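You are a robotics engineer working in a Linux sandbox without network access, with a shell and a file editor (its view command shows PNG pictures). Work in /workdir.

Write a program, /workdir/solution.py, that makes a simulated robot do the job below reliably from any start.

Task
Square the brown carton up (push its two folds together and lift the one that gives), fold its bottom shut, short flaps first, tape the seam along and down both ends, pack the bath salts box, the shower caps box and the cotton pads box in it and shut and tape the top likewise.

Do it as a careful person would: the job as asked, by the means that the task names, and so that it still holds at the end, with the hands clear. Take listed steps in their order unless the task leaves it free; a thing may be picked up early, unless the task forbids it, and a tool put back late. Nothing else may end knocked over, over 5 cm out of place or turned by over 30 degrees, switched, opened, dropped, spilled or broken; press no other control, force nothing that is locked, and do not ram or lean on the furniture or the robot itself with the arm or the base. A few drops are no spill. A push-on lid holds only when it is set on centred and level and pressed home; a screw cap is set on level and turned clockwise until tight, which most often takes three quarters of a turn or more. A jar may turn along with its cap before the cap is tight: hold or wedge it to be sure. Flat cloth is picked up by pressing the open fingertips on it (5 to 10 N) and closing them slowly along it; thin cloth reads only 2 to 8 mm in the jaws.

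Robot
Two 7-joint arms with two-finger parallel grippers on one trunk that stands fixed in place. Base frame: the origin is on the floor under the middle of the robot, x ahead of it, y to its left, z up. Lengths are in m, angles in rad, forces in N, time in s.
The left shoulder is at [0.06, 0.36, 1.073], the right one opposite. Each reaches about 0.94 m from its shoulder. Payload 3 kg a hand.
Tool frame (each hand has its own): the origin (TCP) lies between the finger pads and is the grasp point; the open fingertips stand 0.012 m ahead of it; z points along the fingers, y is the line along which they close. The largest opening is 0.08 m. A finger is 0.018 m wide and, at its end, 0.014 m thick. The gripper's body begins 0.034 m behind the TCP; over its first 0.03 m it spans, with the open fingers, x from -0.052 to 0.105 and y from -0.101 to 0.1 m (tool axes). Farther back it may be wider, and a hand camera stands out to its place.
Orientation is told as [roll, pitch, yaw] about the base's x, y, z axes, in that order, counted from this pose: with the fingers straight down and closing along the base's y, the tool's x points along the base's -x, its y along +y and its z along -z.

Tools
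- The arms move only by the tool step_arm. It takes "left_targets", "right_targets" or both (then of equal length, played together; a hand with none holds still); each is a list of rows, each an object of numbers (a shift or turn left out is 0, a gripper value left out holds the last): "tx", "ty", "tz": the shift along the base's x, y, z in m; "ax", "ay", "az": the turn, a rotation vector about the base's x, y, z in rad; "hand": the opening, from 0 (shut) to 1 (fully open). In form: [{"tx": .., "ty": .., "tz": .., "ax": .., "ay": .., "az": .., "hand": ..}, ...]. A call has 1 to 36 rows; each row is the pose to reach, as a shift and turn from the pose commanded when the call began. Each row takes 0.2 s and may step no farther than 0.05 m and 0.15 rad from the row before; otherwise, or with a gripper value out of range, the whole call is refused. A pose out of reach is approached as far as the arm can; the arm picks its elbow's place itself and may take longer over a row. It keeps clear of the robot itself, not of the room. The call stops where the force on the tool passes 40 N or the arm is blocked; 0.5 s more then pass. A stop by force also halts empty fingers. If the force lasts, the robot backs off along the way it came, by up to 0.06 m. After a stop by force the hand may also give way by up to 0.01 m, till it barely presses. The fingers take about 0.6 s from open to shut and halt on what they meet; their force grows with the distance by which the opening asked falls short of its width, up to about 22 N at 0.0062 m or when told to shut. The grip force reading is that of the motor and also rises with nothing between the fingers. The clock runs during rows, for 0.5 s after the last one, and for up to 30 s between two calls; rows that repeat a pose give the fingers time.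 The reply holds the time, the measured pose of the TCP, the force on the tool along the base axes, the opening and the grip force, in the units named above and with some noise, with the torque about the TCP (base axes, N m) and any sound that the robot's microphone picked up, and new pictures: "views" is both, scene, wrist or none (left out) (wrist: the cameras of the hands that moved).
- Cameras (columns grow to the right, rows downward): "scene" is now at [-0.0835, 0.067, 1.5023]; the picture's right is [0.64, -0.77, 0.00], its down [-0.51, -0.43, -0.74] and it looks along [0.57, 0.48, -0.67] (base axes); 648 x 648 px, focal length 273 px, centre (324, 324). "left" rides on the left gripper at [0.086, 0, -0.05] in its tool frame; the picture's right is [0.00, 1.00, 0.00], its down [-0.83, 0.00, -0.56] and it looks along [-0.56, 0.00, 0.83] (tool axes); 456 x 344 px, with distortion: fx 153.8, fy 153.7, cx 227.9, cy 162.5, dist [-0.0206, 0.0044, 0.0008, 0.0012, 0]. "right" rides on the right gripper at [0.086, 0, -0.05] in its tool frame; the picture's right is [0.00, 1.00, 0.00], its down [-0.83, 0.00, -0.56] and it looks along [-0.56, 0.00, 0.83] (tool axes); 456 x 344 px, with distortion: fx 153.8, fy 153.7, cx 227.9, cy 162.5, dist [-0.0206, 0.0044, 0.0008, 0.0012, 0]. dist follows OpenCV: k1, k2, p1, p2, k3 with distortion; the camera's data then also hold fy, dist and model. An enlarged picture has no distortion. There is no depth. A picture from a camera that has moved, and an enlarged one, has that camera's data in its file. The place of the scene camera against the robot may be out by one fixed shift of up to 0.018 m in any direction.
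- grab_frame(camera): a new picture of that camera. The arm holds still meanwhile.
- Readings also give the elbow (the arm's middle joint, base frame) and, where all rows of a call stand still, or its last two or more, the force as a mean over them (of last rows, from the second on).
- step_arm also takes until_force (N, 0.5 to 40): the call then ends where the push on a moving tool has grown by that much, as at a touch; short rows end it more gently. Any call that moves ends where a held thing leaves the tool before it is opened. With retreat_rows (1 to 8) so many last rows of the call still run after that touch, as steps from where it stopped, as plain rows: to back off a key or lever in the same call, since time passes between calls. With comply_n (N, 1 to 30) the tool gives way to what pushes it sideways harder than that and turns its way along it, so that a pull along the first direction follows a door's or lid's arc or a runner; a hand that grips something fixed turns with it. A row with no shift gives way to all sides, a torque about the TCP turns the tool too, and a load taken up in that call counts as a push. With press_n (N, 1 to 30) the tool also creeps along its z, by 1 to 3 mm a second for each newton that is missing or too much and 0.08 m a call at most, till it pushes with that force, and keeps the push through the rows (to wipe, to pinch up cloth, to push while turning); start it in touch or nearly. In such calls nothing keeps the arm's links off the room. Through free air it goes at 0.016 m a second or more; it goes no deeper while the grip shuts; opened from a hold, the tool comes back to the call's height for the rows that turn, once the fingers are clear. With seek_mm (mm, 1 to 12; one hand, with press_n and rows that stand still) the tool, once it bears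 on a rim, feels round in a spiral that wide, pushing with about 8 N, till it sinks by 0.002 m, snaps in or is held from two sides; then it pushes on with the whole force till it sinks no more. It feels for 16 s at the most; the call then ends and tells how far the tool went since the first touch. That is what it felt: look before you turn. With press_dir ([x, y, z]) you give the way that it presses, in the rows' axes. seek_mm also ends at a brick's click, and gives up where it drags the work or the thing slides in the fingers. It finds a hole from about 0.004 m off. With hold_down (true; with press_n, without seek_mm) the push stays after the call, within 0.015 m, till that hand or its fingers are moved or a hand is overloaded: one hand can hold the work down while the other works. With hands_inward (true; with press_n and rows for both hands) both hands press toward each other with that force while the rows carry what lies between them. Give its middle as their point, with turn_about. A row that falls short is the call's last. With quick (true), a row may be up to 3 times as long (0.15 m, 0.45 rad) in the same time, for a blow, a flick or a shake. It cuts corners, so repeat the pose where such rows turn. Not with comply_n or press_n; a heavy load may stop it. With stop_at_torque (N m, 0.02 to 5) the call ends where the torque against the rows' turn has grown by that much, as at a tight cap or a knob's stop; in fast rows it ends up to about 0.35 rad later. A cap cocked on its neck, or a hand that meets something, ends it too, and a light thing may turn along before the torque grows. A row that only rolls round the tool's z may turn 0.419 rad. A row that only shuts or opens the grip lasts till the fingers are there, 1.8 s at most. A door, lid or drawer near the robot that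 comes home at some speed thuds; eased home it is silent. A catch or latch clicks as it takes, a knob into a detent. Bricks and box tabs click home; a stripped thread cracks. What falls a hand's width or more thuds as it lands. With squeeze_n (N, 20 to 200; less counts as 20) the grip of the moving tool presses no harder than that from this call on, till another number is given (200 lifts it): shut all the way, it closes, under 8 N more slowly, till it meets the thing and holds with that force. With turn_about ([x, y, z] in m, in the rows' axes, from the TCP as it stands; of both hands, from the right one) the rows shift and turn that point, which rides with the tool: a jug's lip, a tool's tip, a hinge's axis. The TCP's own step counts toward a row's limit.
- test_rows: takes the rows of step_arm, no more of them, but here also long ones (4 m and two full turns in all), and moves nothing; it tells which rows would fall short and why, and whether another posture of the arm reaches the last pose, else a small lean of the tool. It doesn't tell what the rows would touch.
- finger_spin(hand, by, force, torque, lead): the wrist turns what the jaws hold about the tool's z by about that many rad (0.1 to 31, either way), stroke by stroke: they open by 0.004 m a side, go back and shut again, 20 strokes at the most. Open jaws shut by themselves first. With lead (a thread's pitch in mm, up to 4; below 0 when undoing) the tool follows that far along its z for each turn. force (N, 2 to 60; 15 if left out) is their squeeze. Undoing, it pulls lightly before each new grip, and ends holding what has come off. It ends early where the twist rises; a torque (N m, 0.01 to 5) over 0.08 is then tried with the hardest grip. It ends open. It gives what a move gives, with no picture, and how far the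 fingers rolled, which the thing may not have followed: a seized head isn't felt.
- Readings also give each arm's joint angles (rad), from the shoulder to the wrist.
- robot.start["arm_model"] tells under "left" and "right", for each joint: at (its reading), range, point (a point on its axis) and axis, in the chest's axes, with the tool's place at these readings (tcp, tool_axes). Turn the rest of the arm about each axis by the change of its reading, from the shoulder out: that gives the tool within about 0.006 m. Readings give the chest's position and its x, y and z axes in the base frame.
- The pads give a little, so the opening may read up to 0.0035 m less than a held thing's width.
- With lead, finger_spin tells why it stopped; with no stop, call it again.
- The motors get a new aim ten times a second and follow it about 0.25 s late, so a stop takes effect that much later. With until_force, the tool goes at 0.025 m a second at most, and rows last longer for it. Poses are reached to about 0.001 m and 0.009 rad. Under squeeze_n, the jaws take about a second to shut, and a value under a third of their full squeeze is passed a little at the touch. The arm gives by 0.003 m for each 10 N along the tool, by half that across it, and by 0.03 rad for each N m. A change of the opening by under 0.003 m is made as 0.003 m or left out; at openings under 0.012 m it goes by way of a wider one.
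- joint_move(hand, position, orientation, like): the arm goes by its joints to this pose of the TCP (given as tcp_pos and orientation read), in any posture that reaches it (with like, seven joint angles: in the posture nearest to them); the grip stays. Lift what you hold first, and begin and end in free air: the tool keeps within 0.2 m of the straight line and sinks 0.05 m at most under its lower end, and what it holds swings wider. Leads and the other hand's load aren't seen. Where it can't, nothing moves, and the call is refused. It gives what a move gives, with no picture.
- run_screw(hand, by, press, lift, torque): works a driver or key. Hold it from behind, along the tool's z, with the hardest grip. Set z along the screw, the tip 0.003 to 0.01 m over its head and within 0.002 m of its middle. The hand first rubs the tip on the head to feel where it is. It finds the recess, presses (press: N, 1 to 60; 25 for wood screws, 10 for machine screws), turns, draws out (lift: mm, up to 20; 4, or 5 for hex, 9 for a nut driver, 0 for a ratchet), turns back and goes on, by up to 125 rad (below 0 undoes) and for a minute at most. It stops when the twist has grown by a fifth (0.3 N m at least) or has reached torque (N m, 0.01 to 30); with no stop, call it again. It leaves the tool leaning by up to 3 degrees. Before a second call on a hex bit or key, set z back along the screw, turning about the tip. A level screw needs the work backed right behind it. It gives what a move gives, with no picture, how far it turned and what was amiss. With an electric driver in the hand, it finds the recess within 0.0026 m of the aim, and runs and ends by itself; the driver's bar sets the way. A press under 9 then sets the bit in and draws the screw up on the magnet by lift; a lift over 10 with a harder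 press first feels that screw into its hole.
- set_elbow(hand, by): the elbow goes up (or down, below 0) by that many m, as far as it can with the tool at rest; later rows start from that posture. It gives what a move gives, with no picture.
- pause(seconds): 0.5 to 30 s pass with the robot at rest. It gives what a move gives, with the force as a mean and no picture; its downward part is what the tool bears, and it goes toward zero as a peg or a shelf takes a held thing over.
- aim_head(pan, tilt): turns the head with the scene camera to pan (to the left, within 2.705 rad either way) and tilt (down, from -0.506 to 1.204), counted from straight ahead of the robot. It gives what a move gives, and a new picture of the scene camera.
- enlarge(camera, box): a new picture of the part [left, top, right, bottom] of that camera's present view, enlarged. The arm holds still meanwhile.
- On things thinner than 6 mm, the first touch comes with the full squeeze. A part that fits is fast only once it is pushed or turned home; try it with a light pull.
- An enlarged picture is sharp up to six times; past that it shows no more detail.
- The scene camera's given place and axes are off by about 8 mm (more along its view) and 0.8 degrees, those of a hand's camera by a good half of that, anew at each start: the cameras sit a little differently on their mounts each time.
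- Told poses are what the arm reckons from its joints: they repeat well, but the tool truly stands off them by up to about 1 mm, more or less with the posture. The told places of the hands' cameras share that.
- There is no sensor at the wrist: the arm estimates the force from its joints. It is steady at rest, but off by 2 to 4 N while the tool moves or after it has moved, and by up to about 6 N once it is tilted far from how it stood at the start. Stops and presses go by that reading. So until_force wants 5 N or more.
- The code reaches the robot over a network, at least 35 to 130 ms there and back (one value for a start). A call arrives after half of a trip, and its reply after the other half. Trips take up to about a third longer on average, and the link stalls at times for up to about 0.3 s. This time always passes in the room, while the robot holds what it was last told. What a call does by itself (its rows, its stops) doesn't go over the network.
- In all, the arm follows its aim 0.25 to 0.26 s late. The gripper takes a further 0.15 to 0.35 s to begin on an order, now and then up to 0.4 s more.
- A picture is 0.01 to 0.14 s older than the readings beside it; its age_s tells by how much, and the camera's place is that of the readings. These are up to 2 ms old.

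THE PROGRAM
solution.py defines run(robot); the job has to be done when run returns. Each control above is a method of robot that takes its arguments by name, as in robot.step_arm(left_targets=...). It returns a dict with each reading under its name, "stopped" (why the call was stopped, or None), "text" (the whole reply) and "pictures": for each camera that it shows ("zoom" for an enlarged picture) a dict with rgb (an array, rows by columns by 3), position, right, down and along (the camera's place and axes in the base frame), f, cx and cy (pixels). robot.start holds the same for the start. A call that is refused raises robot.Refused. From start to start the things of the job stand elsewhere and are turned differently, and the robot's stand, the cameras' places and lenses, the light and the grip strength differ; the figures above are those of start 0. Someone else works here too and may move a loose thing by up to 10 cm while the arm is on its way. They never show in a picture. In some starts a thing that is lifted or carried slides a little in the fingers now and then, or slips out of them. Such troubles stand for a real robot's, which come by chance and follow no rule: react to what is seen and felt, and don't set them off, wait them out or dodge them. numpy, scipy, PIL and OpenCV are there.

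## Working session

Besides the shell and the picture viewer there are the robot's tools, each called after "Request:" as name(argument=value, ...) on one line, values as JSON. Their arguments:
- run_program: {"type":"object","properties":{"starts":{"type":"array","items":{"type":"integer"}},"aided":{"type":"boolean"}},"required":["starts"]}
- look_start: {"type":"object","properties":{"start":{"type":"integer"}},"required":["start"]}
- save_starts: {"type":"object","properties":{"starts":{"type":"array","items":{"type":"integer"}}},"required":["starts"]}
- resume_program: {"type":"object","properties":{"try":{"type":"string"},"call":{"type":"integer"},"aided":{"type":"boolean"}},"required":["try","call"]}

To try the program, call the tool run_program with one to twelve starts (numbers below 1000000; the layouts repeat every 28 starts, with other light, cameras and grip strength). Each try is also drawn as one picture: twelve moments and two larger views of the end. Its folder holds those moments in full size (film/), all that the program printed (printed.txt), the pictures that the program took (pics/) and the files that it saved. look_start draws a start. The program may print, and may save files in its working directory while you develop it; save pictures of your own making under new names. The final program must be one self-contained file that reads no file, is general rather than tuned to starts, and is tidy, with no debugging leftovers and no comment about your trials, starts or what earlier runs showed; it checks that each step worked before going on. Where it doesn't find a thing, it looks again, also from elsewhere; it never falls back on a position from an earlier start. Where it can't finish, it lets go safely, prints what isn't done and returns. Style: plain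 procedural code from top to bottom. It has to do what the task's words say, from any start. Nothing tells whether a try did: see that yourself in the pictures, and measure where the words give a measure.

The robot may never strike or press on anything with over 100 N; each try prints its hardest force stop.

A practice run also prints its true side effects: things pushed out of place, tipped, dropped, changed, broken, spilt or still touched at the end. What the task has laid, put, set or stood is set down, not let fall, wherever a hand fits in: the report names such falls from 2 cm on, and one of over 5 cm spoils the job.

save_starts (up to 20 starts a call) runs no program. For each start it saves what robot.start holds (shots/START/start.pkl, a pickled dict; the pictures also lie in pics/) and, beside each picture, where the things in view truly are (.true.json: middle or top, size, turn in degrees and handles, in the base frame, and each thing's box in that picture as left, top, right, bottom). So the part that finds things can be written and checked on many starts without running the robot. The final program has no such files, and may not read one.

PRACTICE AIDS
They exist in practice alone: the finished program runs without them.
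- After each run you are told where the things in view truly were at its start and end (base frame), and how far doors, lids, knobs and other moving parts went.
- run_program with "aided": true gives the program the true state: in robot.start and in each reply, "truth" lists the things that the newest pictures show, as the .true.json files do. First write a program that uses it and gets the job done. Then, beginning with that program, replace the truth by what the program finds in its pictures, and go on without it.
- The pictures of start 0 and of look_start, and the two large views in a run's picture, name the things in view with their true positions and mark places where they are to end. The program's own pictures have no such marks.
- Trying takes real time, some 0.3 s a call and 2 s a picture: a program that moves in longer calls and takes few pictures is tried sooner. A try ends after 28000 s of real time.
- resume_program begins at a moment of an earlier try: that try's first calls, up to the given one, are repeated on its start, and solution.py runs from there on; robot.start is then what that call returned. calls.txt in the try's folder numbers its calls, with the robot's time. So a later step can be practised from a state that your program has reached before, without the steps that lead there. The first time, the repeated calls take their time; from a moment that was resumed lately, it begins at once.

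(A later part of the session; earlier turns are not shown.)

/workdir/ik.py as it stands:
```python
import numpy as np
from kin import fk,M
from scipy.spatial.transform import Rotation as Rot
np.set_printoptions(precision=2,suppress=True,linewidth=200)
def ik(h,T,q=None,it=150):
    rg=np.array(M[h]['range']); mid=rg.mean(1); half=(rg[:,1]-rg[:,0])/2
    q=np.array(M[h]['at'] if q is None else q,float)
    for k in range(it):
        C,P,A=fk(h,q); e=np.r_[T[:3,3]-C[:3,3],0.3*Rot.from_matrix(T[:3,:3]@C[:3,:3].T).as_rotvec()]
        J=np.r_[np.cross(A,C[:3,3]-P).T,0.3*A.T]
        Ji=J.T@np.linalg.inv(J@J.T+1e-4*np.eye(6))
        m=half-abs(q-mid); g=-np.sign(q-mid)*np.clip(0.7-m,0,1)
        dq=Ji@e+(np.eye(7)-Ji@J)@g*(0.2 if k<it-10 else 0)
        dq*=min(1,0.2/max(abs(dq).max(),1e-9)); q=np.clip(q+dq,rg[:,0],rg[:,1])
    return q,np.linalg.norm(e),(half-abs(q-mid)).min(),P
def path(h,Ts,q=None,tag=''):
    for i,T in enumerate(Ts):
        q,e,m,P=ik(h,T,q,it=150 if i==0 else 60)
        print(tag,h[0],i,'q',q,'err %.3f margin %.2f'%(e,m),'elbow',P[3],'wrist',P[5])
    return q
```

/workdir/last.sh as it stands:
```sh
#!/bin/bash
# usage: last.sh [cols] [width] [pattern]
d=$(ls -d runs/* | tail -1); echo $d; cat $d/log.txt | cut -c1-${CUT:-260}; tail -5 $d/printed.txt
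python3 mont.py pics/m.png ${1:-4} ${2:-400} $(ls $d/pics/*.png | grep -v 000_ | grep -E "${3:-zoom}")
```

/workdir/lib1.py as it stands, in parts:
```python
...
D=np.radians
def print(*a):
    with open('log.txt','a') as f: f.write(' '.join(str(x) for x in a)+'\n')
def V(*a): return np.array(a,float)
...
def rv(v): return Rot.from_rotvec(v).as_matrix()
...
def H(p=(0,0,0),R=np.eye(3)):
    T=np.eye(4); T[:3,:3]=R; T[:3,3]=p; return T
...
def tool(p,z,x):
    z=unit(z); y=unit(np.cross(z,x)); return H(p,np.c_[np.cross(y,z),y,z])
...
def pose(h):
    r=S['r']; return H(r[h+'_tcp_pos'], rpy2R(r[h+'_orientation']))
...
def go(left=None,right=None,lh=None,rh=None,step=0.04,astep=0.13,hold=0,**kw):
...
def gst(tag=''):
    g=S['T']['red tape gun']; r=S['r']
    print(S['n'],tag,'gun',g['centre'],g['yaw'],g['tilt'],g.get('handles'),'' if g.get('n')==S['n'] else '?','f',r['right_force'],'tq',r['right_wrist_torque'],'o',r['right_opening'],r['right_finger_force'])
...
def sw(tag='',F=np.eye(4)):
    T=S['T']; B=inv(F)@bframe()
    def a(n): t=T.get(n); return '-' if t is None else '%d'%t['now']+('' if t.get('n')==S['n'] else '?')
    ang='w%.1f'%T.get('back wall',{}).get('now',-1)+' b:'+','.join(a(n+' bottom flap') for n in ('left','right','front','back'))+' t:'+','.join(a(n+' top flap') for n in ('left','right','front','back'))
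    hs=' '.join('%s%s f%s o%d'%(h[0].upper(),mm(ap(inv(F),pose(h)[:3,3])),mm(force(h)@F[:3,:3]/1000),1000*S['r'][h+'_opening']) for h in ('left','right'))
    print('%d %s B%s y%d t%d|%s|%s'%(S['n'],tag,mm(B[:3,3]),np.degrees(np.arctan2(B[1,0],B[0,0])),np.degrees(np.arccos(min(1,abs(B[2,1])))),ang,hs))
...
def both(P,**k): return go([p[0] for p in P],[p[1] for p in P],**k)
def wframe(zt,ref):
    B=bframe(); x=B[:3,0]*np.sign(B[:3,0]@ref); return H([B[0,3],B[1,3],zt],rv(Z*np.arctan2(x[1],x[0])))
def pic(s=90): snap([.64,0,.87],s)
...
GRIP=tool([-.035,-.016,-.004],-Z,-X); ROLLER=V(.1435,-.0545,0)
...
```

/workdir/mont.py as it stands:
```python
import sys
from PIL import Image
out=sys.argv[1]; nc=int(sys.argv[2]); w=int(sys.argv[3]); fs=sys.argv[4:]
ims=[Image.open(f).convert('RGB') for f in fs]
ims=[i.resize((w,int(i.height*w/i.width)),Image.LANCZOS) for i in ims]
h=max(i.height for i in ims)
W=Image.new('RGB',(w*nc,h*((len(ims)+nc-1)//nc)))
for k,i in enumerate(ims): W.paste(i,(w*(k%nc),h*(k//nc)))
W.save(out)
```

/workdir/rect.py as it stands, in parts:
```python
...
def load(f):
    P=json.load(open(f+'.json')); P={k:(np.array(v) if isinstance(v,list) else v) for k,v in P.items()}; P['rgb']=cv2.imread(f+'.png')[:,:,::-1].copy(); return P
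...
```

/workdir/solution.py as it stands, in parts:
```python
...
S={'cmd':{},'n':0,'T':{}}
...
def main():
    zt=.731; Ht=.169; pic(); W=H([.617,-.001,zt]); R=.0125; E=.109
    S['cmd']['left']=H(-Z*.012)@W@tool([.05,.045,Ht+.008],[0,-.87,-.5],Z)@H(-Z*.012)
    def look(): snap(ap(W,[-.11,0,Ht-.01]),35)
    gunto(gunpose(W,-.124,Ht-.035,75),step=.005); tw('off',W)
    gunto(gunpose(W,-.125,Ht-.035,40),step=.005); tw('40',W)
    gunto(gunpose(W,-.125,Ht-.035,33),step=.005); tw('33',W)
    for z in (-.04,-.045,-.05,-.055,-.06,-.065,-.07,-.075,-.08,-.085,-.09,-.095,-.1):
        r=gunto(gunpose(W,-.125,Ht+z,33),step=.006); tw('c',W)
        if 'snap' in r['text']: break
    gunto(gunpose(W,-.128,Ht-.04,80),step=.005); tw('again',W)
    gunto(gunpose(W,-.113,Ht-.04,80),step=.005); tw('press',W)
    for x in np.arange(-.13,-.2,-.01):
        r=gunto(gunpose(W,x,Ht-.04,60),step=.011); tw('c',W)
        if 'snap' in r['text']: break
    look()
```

View /workdir/pics/lay.png

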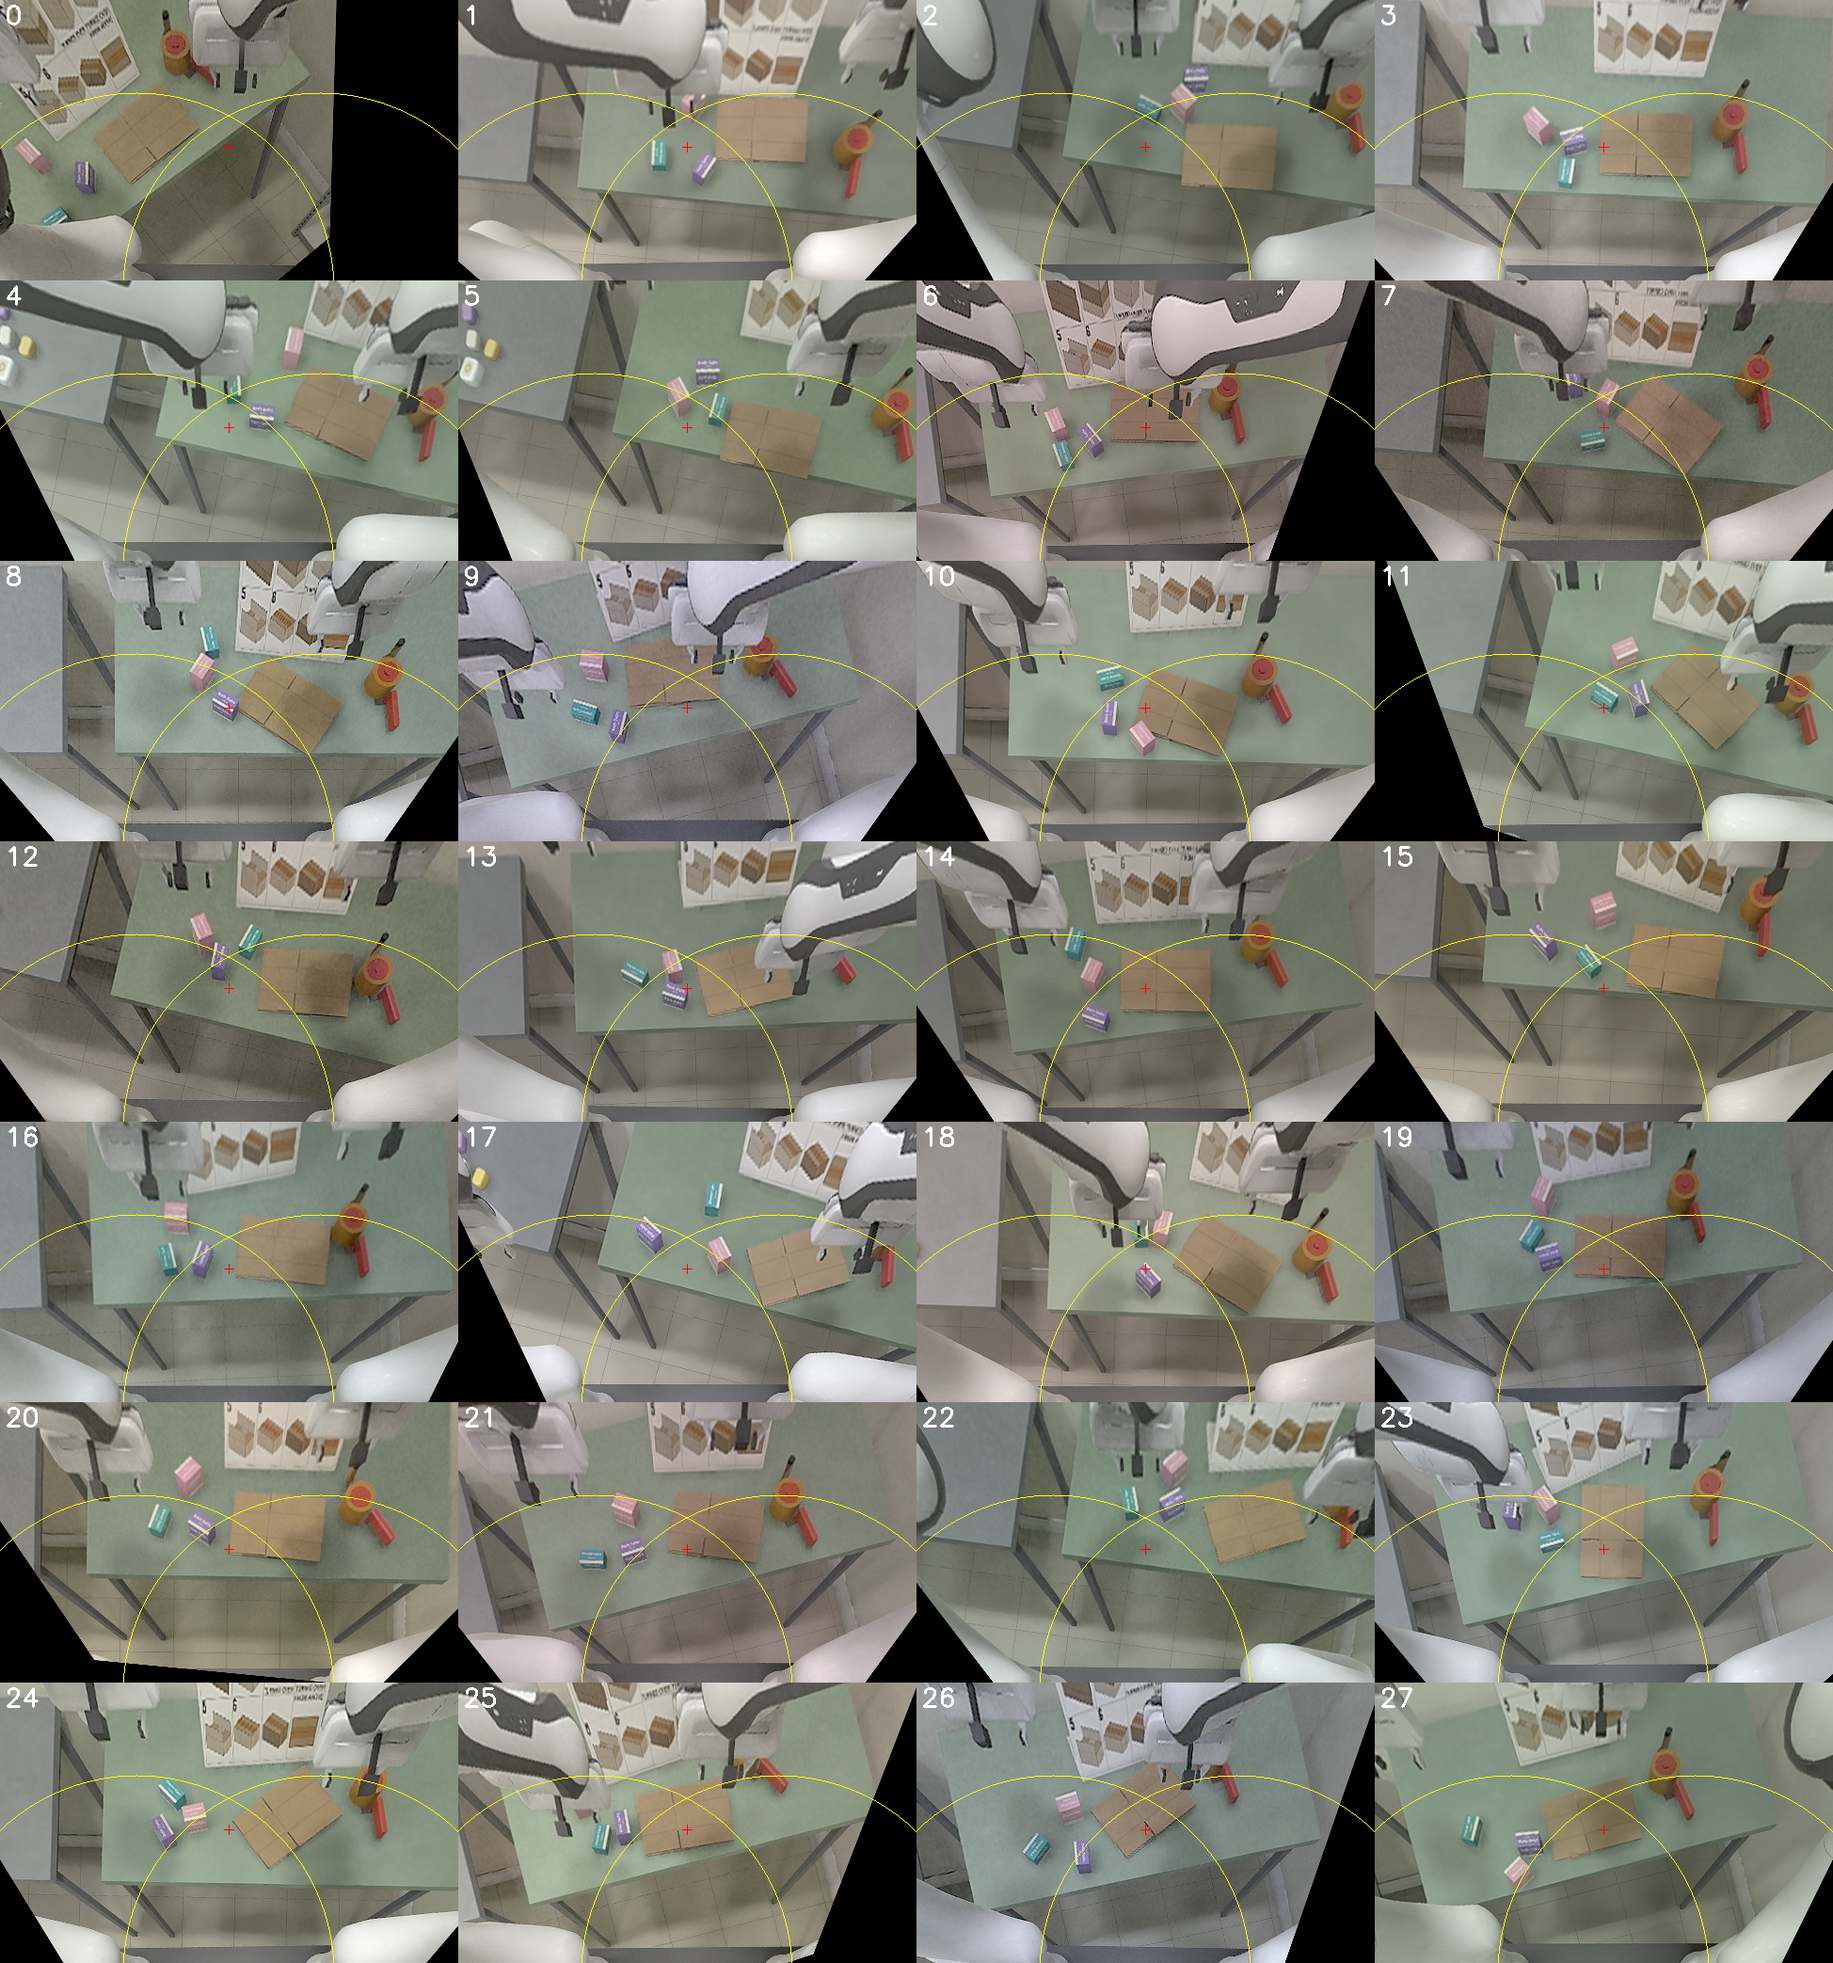

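```bash
cd /workdir
python3 - <<'E'
import json,numpy as np
for s in range(28):
    t=json.load(open(f'/workdir/shots/{s}/pics/000_scene.true.json'))['things']; o=[]
    for x in t:
        if x['name'].endswith('box') or 'gun' in x['name']:
            c=np.array(x['centre'][:2])
            if 'gun' in x['name']:
                a=np.radians(x['yaw']); c=c+np.array([[np.cos(a),-np.sin(a)],[np.sin(a),np.cos(a)]])@[-.031,-.016]
            d=[np.linalg.norm(c-[.06,y]) for y in (.36,-.36)]; i=int(np.argmin(d)); v=c-[.06,(.36,-.36)[i]]
            if min(d)>.775: o.append('%s %s %.3f rel%d'%(x['name'][:4],'LR'[i],min(d),(x['yaw']-np.degrees(np.arctan2(v[1],v[0]))+90)%180-90))
    if o: print(s,o)
E
tail -2 runs/032_start14/calls.txt
cat lib1.py > solution.py; cat >> solution.py <<'E'
def clamp2(W,c,half,psi,lean):
    out=[]
    for s in (1,-1):
        R=rv(X*s*D(lean))@rv(Y*D(psi))@tool([0,0,0],[0,-s,0],Z)[:3,:3]
        out.append(W@H(V(*c)+Y*s*half,R)@H([.009,0,-.012]))
    return out
def main():
    zt=.731; Ht=.169; pic(); W=H([.617,-.001,zt]); R=.0125; E=.109
    G=H([.761,-.449,.7607],rv(Z*D(25))); g=G@GRIP
    go(H([0,.1,.08])@pose('left'))
    go(None,H([-.1,.05,.15])@g,step=.02,astep=.06); go(None,H(Z*.03)@g,step=.02); gst('above'); go(None,g,step=.005); gst('down'); go(rh=.7); go(None,H(Z*.15)@g); gst('put')
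    both([clamp2(W,[0,0,.2],.2,0,0),clamp2(W,[0,0,.109],.095,0,0)],lh=1,rh=1); sw('at',W); pic()
    both([clamp2(W,[0,0,.109],.067,0,0)],step=.006,hold=1); sw('clamp',W)
    both([clamp2(W,[0,0,.17],.067,p,0) for p in range(0,-181,-15)],step=.02,astep=.14); sw('rolled',W); pic()
    both([clamp2(W,[0,0,.17-l*.002],.067,-180,l) for l in range(0,41,5)],step=.02); sw('leant',W)
    both([clamp2(W,[0,0,.061],.067,-180,40)],step=.006); sw('down',W); pic()
    both([clamp2(W,[0,0,.061],.085,-180,40),clamp2(W,[0,0,.2],.13,-180,40)],step=.02); sw('free',W)
    W=wframe(zt,X); Hl=.098
    def ins(y,z): return [W@tool([0,s*y,Hl+z],[0,-s*np.sin(D(25)),-np.cos(D(25))],Y*s)@H(-Z*.012) for s in (1,-1)]
    both([ins(.06,.1),ins(.046,.075),ins(.046,.055)],step=.02); sw('in',W); pic()
    both([ins(.072+.055*np.sin(D(a))-.01*np.cos(D(a)),.055*np.cos(D(a))+.006*np.sin(D(a))) for a in range(0,91,10)],step=.012,hold=5); sw('splay',W); pic()
    both([ins(.13,.1),ins(.25,.15)],step=.02); sw('rest',W); pic()
E
python3 dry.py 032_start14 168 2>/dev/null | tail -12
```

```text
2 ['bath R 0.802 rel79']
4 ['cott R 0.802 rel-21']
5 ['bath R 0.794 rel69']
8 ['show L 0.839 rel32']
15 ['cott R 0.881 rel86']
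17 ['show R 0.852 rel-27']
19 ['cott L 0.831 rel-12']
20 ['cott L 0.829 rel-29']
22 ['show L 0.784 rel33', 'cott R 0.884 rel-62']
167 255.3 s enlarge
168 255.4 s enlarge
dry ok 24 calls
```

Request:
resume_program(try="032_start14", call=168, aided=true)

```text
start 14: the program ran to its end; ended at 287 s after 15 calls; force stops 1, the hardest at 40 N; side effects: supply carton is still touched; supply carton back is still touched; picture: runs/035_start14/film.png
truly, at the start (base frame, m): brown carton middle [0.659, -0.011, 0.733], turned -91.0 degrees; bath salts box middle [0.495, 0.181, 0.756], turned -110.0 degrees; brown carton inside top [0.617, -0.01, 0.805], turned -91.0 degrees; shower caps box middle [0.786, 0.263, 0.747], turned 165.0 degrees; cotton pads box middle [0.651, 0.192, 0.758], turned 157.0 degrees; brown carton back bottom flap middle [0.574, -0.15, 0.742], turned to 0.0 degrees (shut 90.0, open 0.0); brown carton back wall middle [0.658, -0.151, 0.742], turned to 178.0 degrees (shut 90.0, open 0.0); brown carton back top flap middle [0.741, -0.152, 0.742], turned to 0.0 degrees (shut 90.0, open 0.0); brown carton front bottom flap middle [0.575, -0.01, 0.733], turned to 0.0 degrees (shut 90.0, open 0.0); brown carton left bottom flap middle [0.579, 0.025, 0.739], turned to 0.0 degrees (shut 90.0, open 0.0); brown carton left wall middle [0.659, 0.024, 0.739], turned to 2.0 degrees (shut 90.0, open 0.0); brown carton front top flap middle [0.743, -0.012, 0.733], turned to 0.0 degrees (shut 90.0, open 0.0); brown carton left top flap middle [0.739, 0.024, 0.739], turned to 0.0 degrees (shut 90.0, open 0.0); red tape gun middle [0.761, -0.449, 0.76], turned 25.0 degrees
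truly, at the end (base frame, m): brown carton middle [0.619, -0.072, 0.781], turned -180.0 degrees; bath salts box middle [0.498, 0.521, 0.756], turned 180.0 degrees; shower caps box middle [0.699, 0.52, 0.747], turned -180.0 degrees; cotton pads box middle [0.601, 0.52, 0.758], turned -180.0 degrees; brown carton front top flap middle [0.619, -0.072, 0.865], turned to 1.4 degrees (shut 90.0, open 0.0); brown carton back top flap middle [0.611, 0.07, 0.865], turned to 1.4 degrees (shut 90.0, open 0.0); brown carton back wall middle [0.611, 0.071, 0.782], turned to 92.7 degrees (shut 90.0, open 0.0); brown carton back bottom flap middle [0.612, 0.036, 0.734], turned to 90.3 degrees (shut 90.0, open 0.0); brown carton front bottom flap middle [0.618, -0.037, 0.733], turned to 90.2 degrees (shut 90.0, open 0.0); brown carton left top flap middle [0.722, 0.0, 0.861], turned to -0.0 degrees (shut 90.0, open 0.0); brown carton left bottom flap middle [0.686, -0.002, 0.737], turned to 90.0 degrees (shut 90.0, open 0.0); brown carton left wall middle [0.722, 0.0, 0.781], turned to 87.3 degrees (shut 90.0, open 0.0); brown carton right bottom flap middle [0.544, 0.001, 0.737], turned to 90.0 degrees (shut 90.0, open 0.0); brown carton right top flap middle [0.508, -0.001, 0.861], turned to 0.0 degrees (shut 90.0, open 0.0); brown carton right wall middle [0.508, -0.001, 0.781], turned to 87.3 degrees (shut 90.0, open 0.0); leaflet middle [0.995, -0.017, 0.864], turned -86.0 degrees
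truly, parts that move: brown carton back bottom flap turns from 90 (shut) to 0 (open) degrees: 0 at the start, 0 to 90.3 on the way, 90.3 at the end; brown carton back wall turns from 90 (shut) to 0 (open) degrees: 178 at the start, 92.7 to 178 on the way, 92.7 at the end; brown carton back top flap turns from 90 (shut) to 0 (open) degrees: 0 at the start, 0 to 1.4 on the way, 1.4 at the end; brown carton front bottom flap turns from 90 (shut) to 0 (open) degrees: 0 at the start, 0 to 90.3 on the way, 90.2 at the end; brown carton left bottom flap turns from 90 (shut) to 0 (open) degrees: 0 at the start, 0 to 90.1 on the way, 90 at the end; brown carton left wall turns from 90 (shut) to 0 (open) degrees: 2 at the start, 2 to 87.3 on the way, 87.3 at the end; brown carton front top flap turns from 90 (shut) to 0 (open) degrees: 0 at the start, 0 to 1.4 on the way, 1.4 at the end; brown carton left top flap turns from 90 (shut) to 0 (open) degrees: 0 at the start, 0 to 0 on the way, -0 at the end
```

```bash
cd /workdir && CUT=170 ./last.sh 4 400
```

```text
runs/035_start14
5 above gun [0.762, -0.448, 0.79] 25.0 0 [[0.684, -0.503, 0.79]]  f [1.0, 1.1, -4.3] tq [-0.1, 0.48, 0.02] o 0.0218 23.3
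6 down gun [0.762, -0.448, 0.76] 25.0 0 [[0.685, -0.503, 0.76]]  f [-0.1, 0.4, 1.0] tq [-0.08, 0.17, 0.01] o 0.0218 23.1
8 put gun [0.762, -0.448, 0.76] 25.0 0 [[0.685, -0.503, 0.76]]  f [1.4, -0.6, 0.2] tq [0.11, 0.17, -0.04] o 0.0562 0.1
9 at B(0,0,119) y0 t0|w92.7 b:90,90,90,90 t:0,-,1,0|L(-2,108,106) f(-2,1,0) o80 R(0,-107,116) f(3,-3,0) o80
11 clamp B(2,0,119) y0 t0|w92.7 b:90,90,90,90 t:0,-,1,0|L(0,86,107) f(-4,13,3) o80 R(2,-85,118) f(4,-14,0) o80
12 rolled B(0,-1,146) y-179 t8|w92.7 b:90,90,90,90 t:0,-,1,0|L(1,87,149) f(-2,13,1) o80 R(1,-86,158) f(3,-16,-2) o80
   [14 step_arm] stopped in row 9 (left hand): passed its limit at 40 N
HALT stopped in row 9 (left hand): the force on the tool passed its limit at 40 N (the readings are from after the stop); the commanded pose is now the mea
14 halt B(615,-1,781) y180 t0|w92.7 b:90,90,90,90 t:0,0,1,1|L(617,88,826) f(-1,1,1) o80 R(619,-88,830) f(2,-2,1) o80
[-0.243, 0.705, 0.578, 2.0, 1.124, 0.644, -2.351] [0.394, 0.609, -0.131, 1.97, 1.461, 0.97, -2.442]
```

View /workdir/pics/m.png

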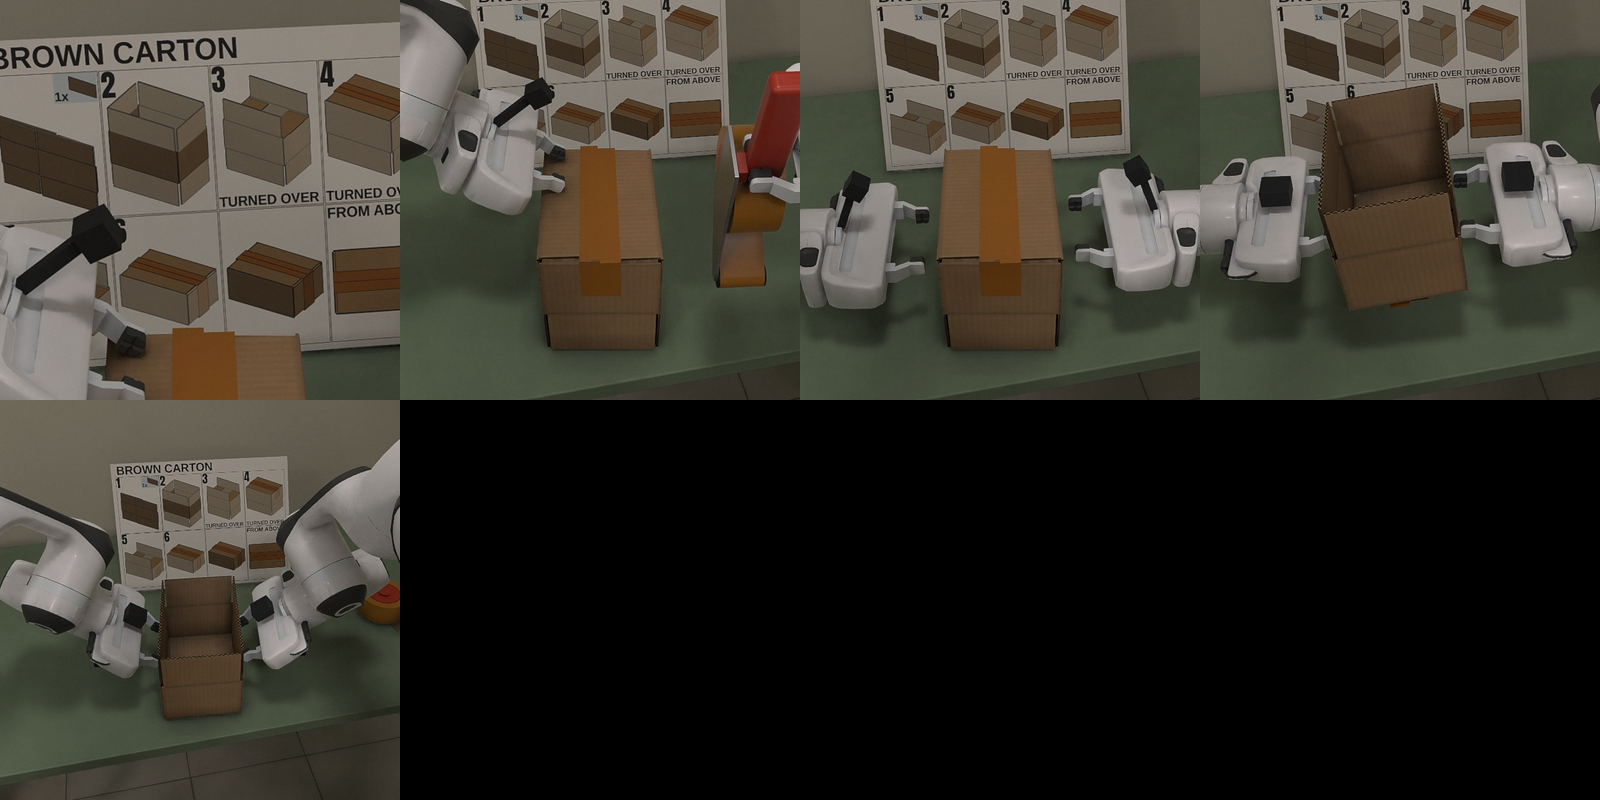

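```bash
cd /workdir && python3 - <<'E'
s=open('solution.py').read()
s=s.replace("    go(H([0,.1,.08])@pose('left'))","    S['cmd']['left']=H(-Z*.012)@W@tool([.05,.045,Ht+.008],[0,-.87,-.5],Z)@H(-Z*.012)\n    go(H([0,.1,.08])@pose('left'))")
s=s.replace(".17-l*.002",".17-l*.0015")
s=s.replace("both([clamp2(W,[0,0,.061],.067,-180,40)],step=.006); sw('down',W); pic()","both([clamp2(W,[0,0,.055],.067,-180,40)],step=.004,until_force=6); sw('down',W); pic()")
s=s.replace("both([clamp2(W,[0,0,.061],.085,-180,40),","both([clamp2(W,[0,0,.07],.085,-180,40),")
open('solution.py','w').write(s)
E
```

```text
(no output)
```

Request:
resume_program(try="032_start14", call=168, aided=true)

```text
start 14: the program ran to its end; ended at 301 s after 23 calls; force stops 0; side effects: none; picture: runs/036_start14/film.png
truly, at the start (base frame, m): brown carton middle [0.659, -0.011, 0.733], turned -91.0 degrees; bath salts box middle [0.495, 0.181, 0.756], turned -110.0 degrees; brown carton inside top [0.617, -0.01, 0.805], turned -91.0 degrees; shower caps box middle [0.786, 0.263, 0.747], turned 165.0 degrees; cotton pads box middle [0.651, 0.192, 0.758], turned 157.0 degrees; brown carton back bottom flap middle [0.574, -0.15, 0.742], turned to 0.0 degrees (shut 90.0, open 0.0); brown carton back wall middle [0.658, -0.151, 0.742], turned to 178.0 degrees (shut 90.0, open 0.0); brown carton back top flap middle [0.741, -0.152, 0.742], turned to 0.0 degrees (shut 90.0, open 0.0); brown carton front bottom flap middle [0.575, -0.01, 0.733], turned to 0.0 degrees (shut 90.0, open 0.0); brown carton left bottom flap middle [0.579, 0.025, 0.739], turned to 0.0 degrees (shut 90.0, open 0.0); brown carton left wall middle [0.659, 0.024, 0.739], turned to 2.0 degrees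 (shut 90.0, open 0.0); brown carton front top flap middle [0.743, -0.012, 0.733], turned to 0.0 degrees (shut 90.0, open 0.0); brown carton left top flap middle [0.739, 0.024, 0.739], turned to 0.0 degrees (shut 90.0, open 0.0); red tape gun middle [0.761, -0.449, 0.76], turned 25.0 degrees
truly, at the end (base frame, m): brown carton middle [0.623, -0.074, 0.781], turned 180.0 degrees; bath salts box middle [0.498, 0.521, 0.756], turned 180.0 degrees; shower caps box middle [0.699, 0.52, 0.747], turned -180.0 degrees; cotton pads box middle [0.601, 0.52, 0.758], turned -180.0 degrees; brown carton front top flap middle [0.623, -0.099, 0.854], turned to -45.4 degrees (shut 90.0, open 0.0); brown carton back top flap middle [0.617, 0.096, 0.854], turned to -45.9 degrees (shut 90.0, open 0.0); brown carton back wall middle [0.617, 0.07, 0.781], turned to 92.8 degrees (shut 90.0, open 0.0); brown carton left top flap middle [0.727, -0.002, 0.861], turned to 0.1 degrees (shut 90.0, open 0.0); brown carton right top flap middle [0.513, -0.002, 0.861], turned to -0.1 degrees (shut 90.0, open 0.0); red tape gun middle [0.763, -0.448, 0.76], turned 25.0 degrees; brown carton front bottom flap middle [0.623, -0.038, 0.733], turned to 90.2 degrees (shut 90.0, open 0.0); brown carton back bottom flap middle [0.617, 0.034, 0.733], turned to 90.3 degrees (shut 90.0, open 0.0); brown carton left wall middle [0.727, -0.002, 0.781], turned to 87.2 degrees (shut 90.0, open 0.0); brown carton right wall middle [0.513, -0.001, 0.781], turned to 87.2 degrees (shut 90.0, open 0.0); brown carton left bottom flap middle [0.691, -0.003, 0.737], turned to 90.0 degrees (shut 90.0, open 0.0); brown carton right bottom flap middle [0.549, 0.0, 0.737], turned to 90.0 degrees (shut 90.0, open 0.0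)
truly, parts that move: brown carton back bottom flap turns from 90 (shut) to 0 (open) degrees: 0 at the start, 0 to 90.3 on the way, 90.3 at the end; brown carton back wall turns from 90 (shut) to 0 (open) degrees: 178 at the start, 92.7 to 178 on the way, 92.8 at the end; brown carton back top flap turns from 90 (shut) to 0 (open) degrees: 0 at the start, -88.9 to 5.8 on the way, -45.9 at the end; brown carton front bottom flap turns from 90 (shut) to 0 (open) degrees: 0 at the start, 0 to 90.3 on the way, 90.2 at the end; brown carton left bottom flap turns from 90 (shut) to 0 (open) degrees: 0 at the start, 0 to 90.1 on the way, 90 at the end; brown carton left wall turns from 90 (shut) to 0 (open) degrees: 2 at the start, 2 to 87.3 on the way, 87.2 at the end; brown carton front top flap turns from 90 (shut) to 0 (open) degrees: 0 at the start, -87.9 to 5.8 on the way, -45.4 at the end; brown carton left top flap turns from 90 (shut) to 0 (open) degrees: 0 at the start, 0 to 0.1 on the way, 0.1 at the end
```

```bash
cd /workdir && CUT=170 ./last.sh 4 400
```

```text
runs/036_start14
5 above gun [0.762, -0.448, 0.79] 25.0 0 [[0.684, -0.503, 0.79]]  f [1.0, 1.6, -3.3] tq [-0.21, 0.45, -0.01] o 0.0218 23.1
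6 down gun [0.762, -0.448, 0.76] 25.0 0 [[0.685, -0.503, 0.76]]  f [0.3, 0.3, -1.4] tq [-0.02, 0.33, 0.0] o 0.0218 22.7
8 put gun [0.763, -0.448, 0.76] 25.0 0 [[0.685, -0.503, 0.76]]  f [1.0, -0.7, -0.3] tq [0.13, 0.16, -0.02] o 0.0562 0.1
9 at B(0,0,119) y0 t0|w92.7 b:90,90,90,90 t:0,-,1,0|L(0,107,118) f(-2,1,1) o80 R(1,-107,118) f(4,-2,-2) o80
11 clamp B(2,0,119) y0 t0|w92.7 b:90,90,90,90 t:0,-,1,0|L(2,86,118) f(-5,13,1) o80 R(2,-85,118) f(6,-16,0) o80
12 rolled B(2,0,158) y180 t0|w92.7 b:90,90,90,90 t:0,-,1,0|L(2,85,160) f(-3,11,1) o80 R(2,-86,160) f(6,-14,-3) o80
14 leant B(4,0,50) y180 t0|w92.8 b:90,90,90,90 t:0,0,5,5|L(2,87,112) f(-2,10,2) o80 R(2,-87,112) f(4,-9,1) o80
   [15 step_arm] stopped in row 5 (right hand): changed by as much as was asked
15 down B(4,-1,50) y180 t0|w92.8 b:90,90,90,90 t:0,0,1,1|L(2,87,101) f(-2,0,1) o80 R(3,-88,100) f(4,-2,-2) o80
17 free B(4,-1,50) y180 t0|w92.8 b:90,90,90,90 t:0,0,1,1|L(0,145,200) f(-2,0,0) o80 R(0,-145,201) f(4,0,-2) o80
18 in B(0,0,50) y180 t0|w92.8 b:90,90,90,90 t:0,0,1,1|L(0,51,163) f(-1,1,2) o80 R(0,-50,164) f(2,-1,-1) o80
20 splay B(-1,0,50) y180 t0|w92.8 b:90,90,90,90 t:0,0,-87,-88|L(0,132,117) f(-2,-1,4) o80 R(0,-131,118) f(4,1,2) o80
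22 rest B(-1,0,50) y180 t0|w92.8 b:90,90,90,90 t:0,0,-45,-45|L(0,256,259) f(-1,0,0) o80 R(-1,-254,259) f(2,0,0) o80
```

View /workdir/pics/m.png

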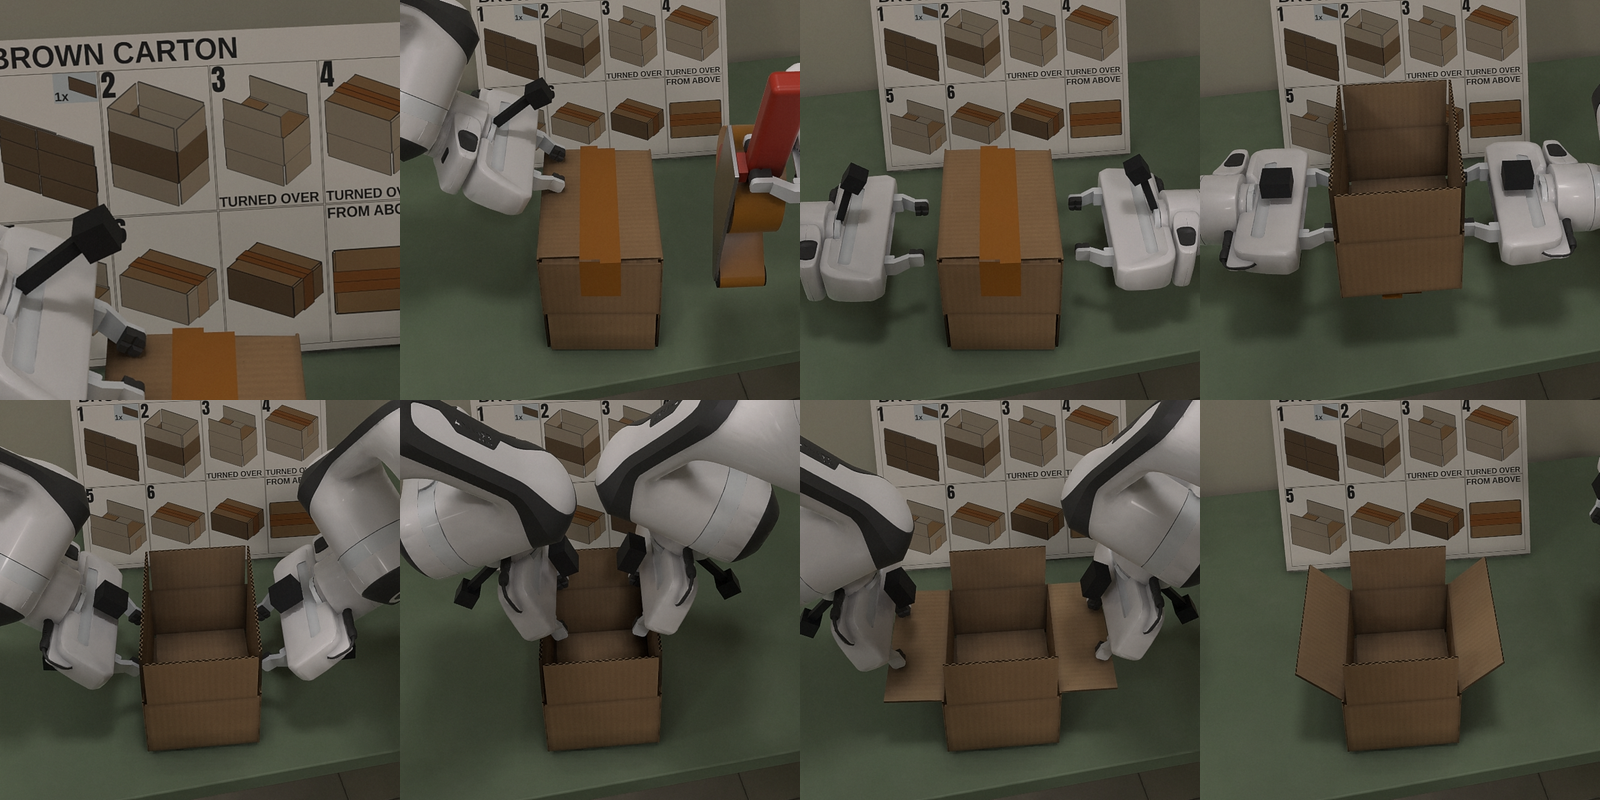

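```bash
cd /workdir && cp solution.py exp_flip.py; python3 - <<'E'
s=open('solution.py').read()
s=s[:s.index('def main')]+'''def main():
    zt=.731; Ht=.169; pic(); W=H([.617,-.001,zt])
    S['cmd']['left'],S['cmd']['right']=clamp2(W,[0,0,.17],.067,-180,0)
    for l in range(5,41,5):
        both([clamp2(W,[0,0,.17],.067,-180,l)]); sw('l%d'%l,W)
    pic()
    both([clamp2(W,[0,0,.17],.067,-180,l) for l in range(40,-1,-5)]); sw('back',W)
    both([clamp2(W,[0,0,.17],.067,-180,l) for l in range(0,41,5)]); sw('again',W)
    both([clamp2(W,[0,0,.12],.067,-180,40)],step=.01); sw('low',W)
'''
open('solution.py','w').write(s)
E
```

```text
(no output)
```

Request:
resume_program(try="036_start14", call=181, aided=true)

```text
start 14: the program ran to its end; ended at 299 s after 14 calls; force stops 0; side effects: supply carton back top is still touched; supply carton front top is still touched; picture: runs/037_start14/film.png
truly, at the start (base frame, m): brown carton middle [0.659, -0.011, 0.733], turned -91.0 degrees; bath salts box middle [0.495, 0.181, 0.756], turned -110.0 degrees; brown carton inside top [0.617, -0.01, 0.805], turned -91.0 degrees; shower caps box middle [0.786, 0.263, 0.747], turned 165.0 degrees; cotton pads box middle [0.651, 0.192, 0.758], turned 157.0 degrees; brown carton back bottom flap middle [0.574, -0.15, 0.742], turned to 0.0 degrees (shut 90.0, open 0.0); brown carton back wall middle [0.658, -0.151, 0.742], turned to 178.0 degrees (shut 90.0, open 0.0); brown carton back top flap middle [0.741, -0.152, 0.742], turned to 0.0 degrees (shut 90.0, open 0.0); brown carton front bottom flap middle [0.575, -0.01, 0.733], turned to 0.0 degrees (shut 90.0, open 0.0); brown carton left bottom flap middle [0.579, 0.025, 0.739],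 turned to 0.0 degrees (shut 90.0, open 0.0); brown carton left wall middle [0.659, 0.024, 0.739], turned to 2.0 degrees (shut 90.0, open 0.0); brown carton front top flap middle [0.743, -0.012, 0.733], turned to 0.0 degrees (shut 90.0, open 0.0); brown carton left top flap middle [0.739, 0.024, 0.739], turned to 0.0 degrees (shut 90.0, open 0.0); red tape gun middle [0.761, -0.449, 0.76], turned 25.0 degrees
truly, at the end (base frame, m): brown carton middle [0.625, -0.073, 0.781], turned 180.0 degrees; bath salts box middle [0.498, 0.521, 0.756], turned 180.0 degrees; shower caps box middle [0.699, 0.52, 0.747], turned -180.0 degrees; cotton pads box middle [0.601, 0.52, 0.758], turned -180.0 degrees; brown carton back top flap middle [0.619, 0.066, 0.865], turned to 7.2 degrees (shut 90.0, open 0.0); brown carton front top flap middle [0.625, -0.069, 0.865], turned to 7.1 degrees (shut 90.0, open 0.0); brown carton back wall middle [0.619, 0.071, 0.781], turned to 92.7 degrees (shut 90.0, open 0.0); brown carton back bottom flap middle [0.619, 0.035, 0.733], turned to 90.3 degrees (shut 90.0, open 0.0); brown carton front bottom flap middle [0.625, -0.037, 0.733], turned to 90.2 degrees (shut 90.0, open 0.0); brown carton right top flap middle [0.515, -0.001, 0.861], turned to -0.1 degrees (shut 90.0, open 0.0); brown carton left top flap middle [0.729, -0.001, 0.861], turned to 0.1 degrees (shut 90.0, open 0.0); brown carton right wall middle [0.515, -0.001, 0.781], turned to 87.3 degrees (shut 90.0, open 0.0); brown carton left wall middle [0.729, -0.001, 0.781], turned to 87.3 degrees (shut 90.0, open 0.0); brown carton right bottom flap middle [0.551, 0.0, 0.737], turned to 90.0 degrees (shut 90.0, open 0.0); brown carton left bottom flap middle [0.693, -0.003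, 0.737], turned to 90.0 degrees (shut 90.0, open 0.0); leaflet middle [0.995, -0.017, 0.864], turned -86.0 degrees
truly, parts that move: brown carton back bottom flap turns from 90 (shut) to 0 (open) degrees: 0 at the start, 0 to 90.3 on the way, 90.3 at the end; brown carton back wall turns from 90 (shut) to 0 (open) degrees: 178 at the start, 92.7 to 178 on the way, 92.7 at the end; brown carton back top flap turns from 90 (shut) to 0 (open) degrees: 0 at the start, 0 to 7.2 on the way, 7.2 at the end; brown carton front bottom flap turns from 90 (shut) to 0 (open) degrees: 0 at the start, 0 to 90.3 on the way, 90.2 at the end; brown carton left bottom flap turns from 90 (shut) to 0 (open) degrees: 0 at the start, 0 to 90.1 on the way, 90 at the end; brown carton left wall turns from 90 (shut) to 0 (open) degrees: 2 at the start, 2 to 87.3 on the way, 87.3 at the end; brown carton front top flap turns from 90 (shut) to 0 (open) degrees: 0 at the start, 0 to 7.1 on the way, 7.1 at the end; brown carton left top flap turns from 90 (shut) to 0 (open) degrees: 0 at the start, 0 to 0.1 on the way, 0.1 at the end
```

```bash
cd /workdir && CUT=170 ./last.sh 4 400
```

```text
runs/037_start14
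3 l5 B(2,0,158) y180 t0|w92.7 b:90,90,90,90 t:0,0,1,0|L(2,86,162) f(-4,10,0) o80 R(3,-86,161) f(4,-15,-2) o80
4 l10 B(2,0,158) y180 t0|w92.7 b:90,90,90,90 t:0,0,1,0|L(2,87,163) f(-3,10,1) o80 R(3,-87,162) f(6,-12,-1) o80
5 l15 B(2,0,158) y180 t0|w92.7 b:90,90,90,90 t:0,0,1,0|L(2,87,164) f(-3,12,0) o80 R(3,-87,164) f(6,-14,-1) o80
6 l20 B(6,0,50) y180 t0|w92.7 b:90,90,90,90 t:0,0,5,4|L(1,81,166) f(-2,1,1) o80 R(1,-81,166) f(4,-5,0) o80
7 l25 B(6,0,50) y180 t0|w92.7 b:90,90,90,90 t:0,0,4,4|L(1,82,168) f(-1,2,1) o80 R(1,-82,168) f(3,-2,0) o80
8 l30 B(6,0,50) y180 t0|w92.7 b:90,90,90,90 t:0,0,5,4|L(1,83,169) f(0,2,0) o80 R(0,-81,169) f(4,-4,-1) o80
9 l35 B(6,0,50) y180 t0|w92.7 b:90,90,90,90 t:0,0,4,4|L(1,82,170) f(0,2,2) o80 R(1,-82,171) f(3,-5,2) o80
10 l40 B(6,0,50) y180 t0|w92.7 b:90,90,90,90 t:0,0,4,4|L(1,82,172) f(1,2,1) o80 R(0,-82,172) f(3,-3,1) o80
12 back B(6,0,51) y180 t0|w92.7 b:90,90,90,90 t:0,0,5,6|L(1,80,161) f(-3,4,1) o80 R(1,-80,161) f(3,-4,-2) o80
13 again B(6,0,50) y180 t0|w92.7 b:90,90,90,90 t:0,0,4,4|L(1,82,172) f(-3,2,3) o80 R(0,-81,171) f(4,-3,0) o80
14 low B(5,0,50) y180 t0|w92.7 b:90,90,90,90 t:0,0,7,7|L(1,86,120) f(-2,8,2) o80 R(1,-86,121) f(4,-9,0) o80
```

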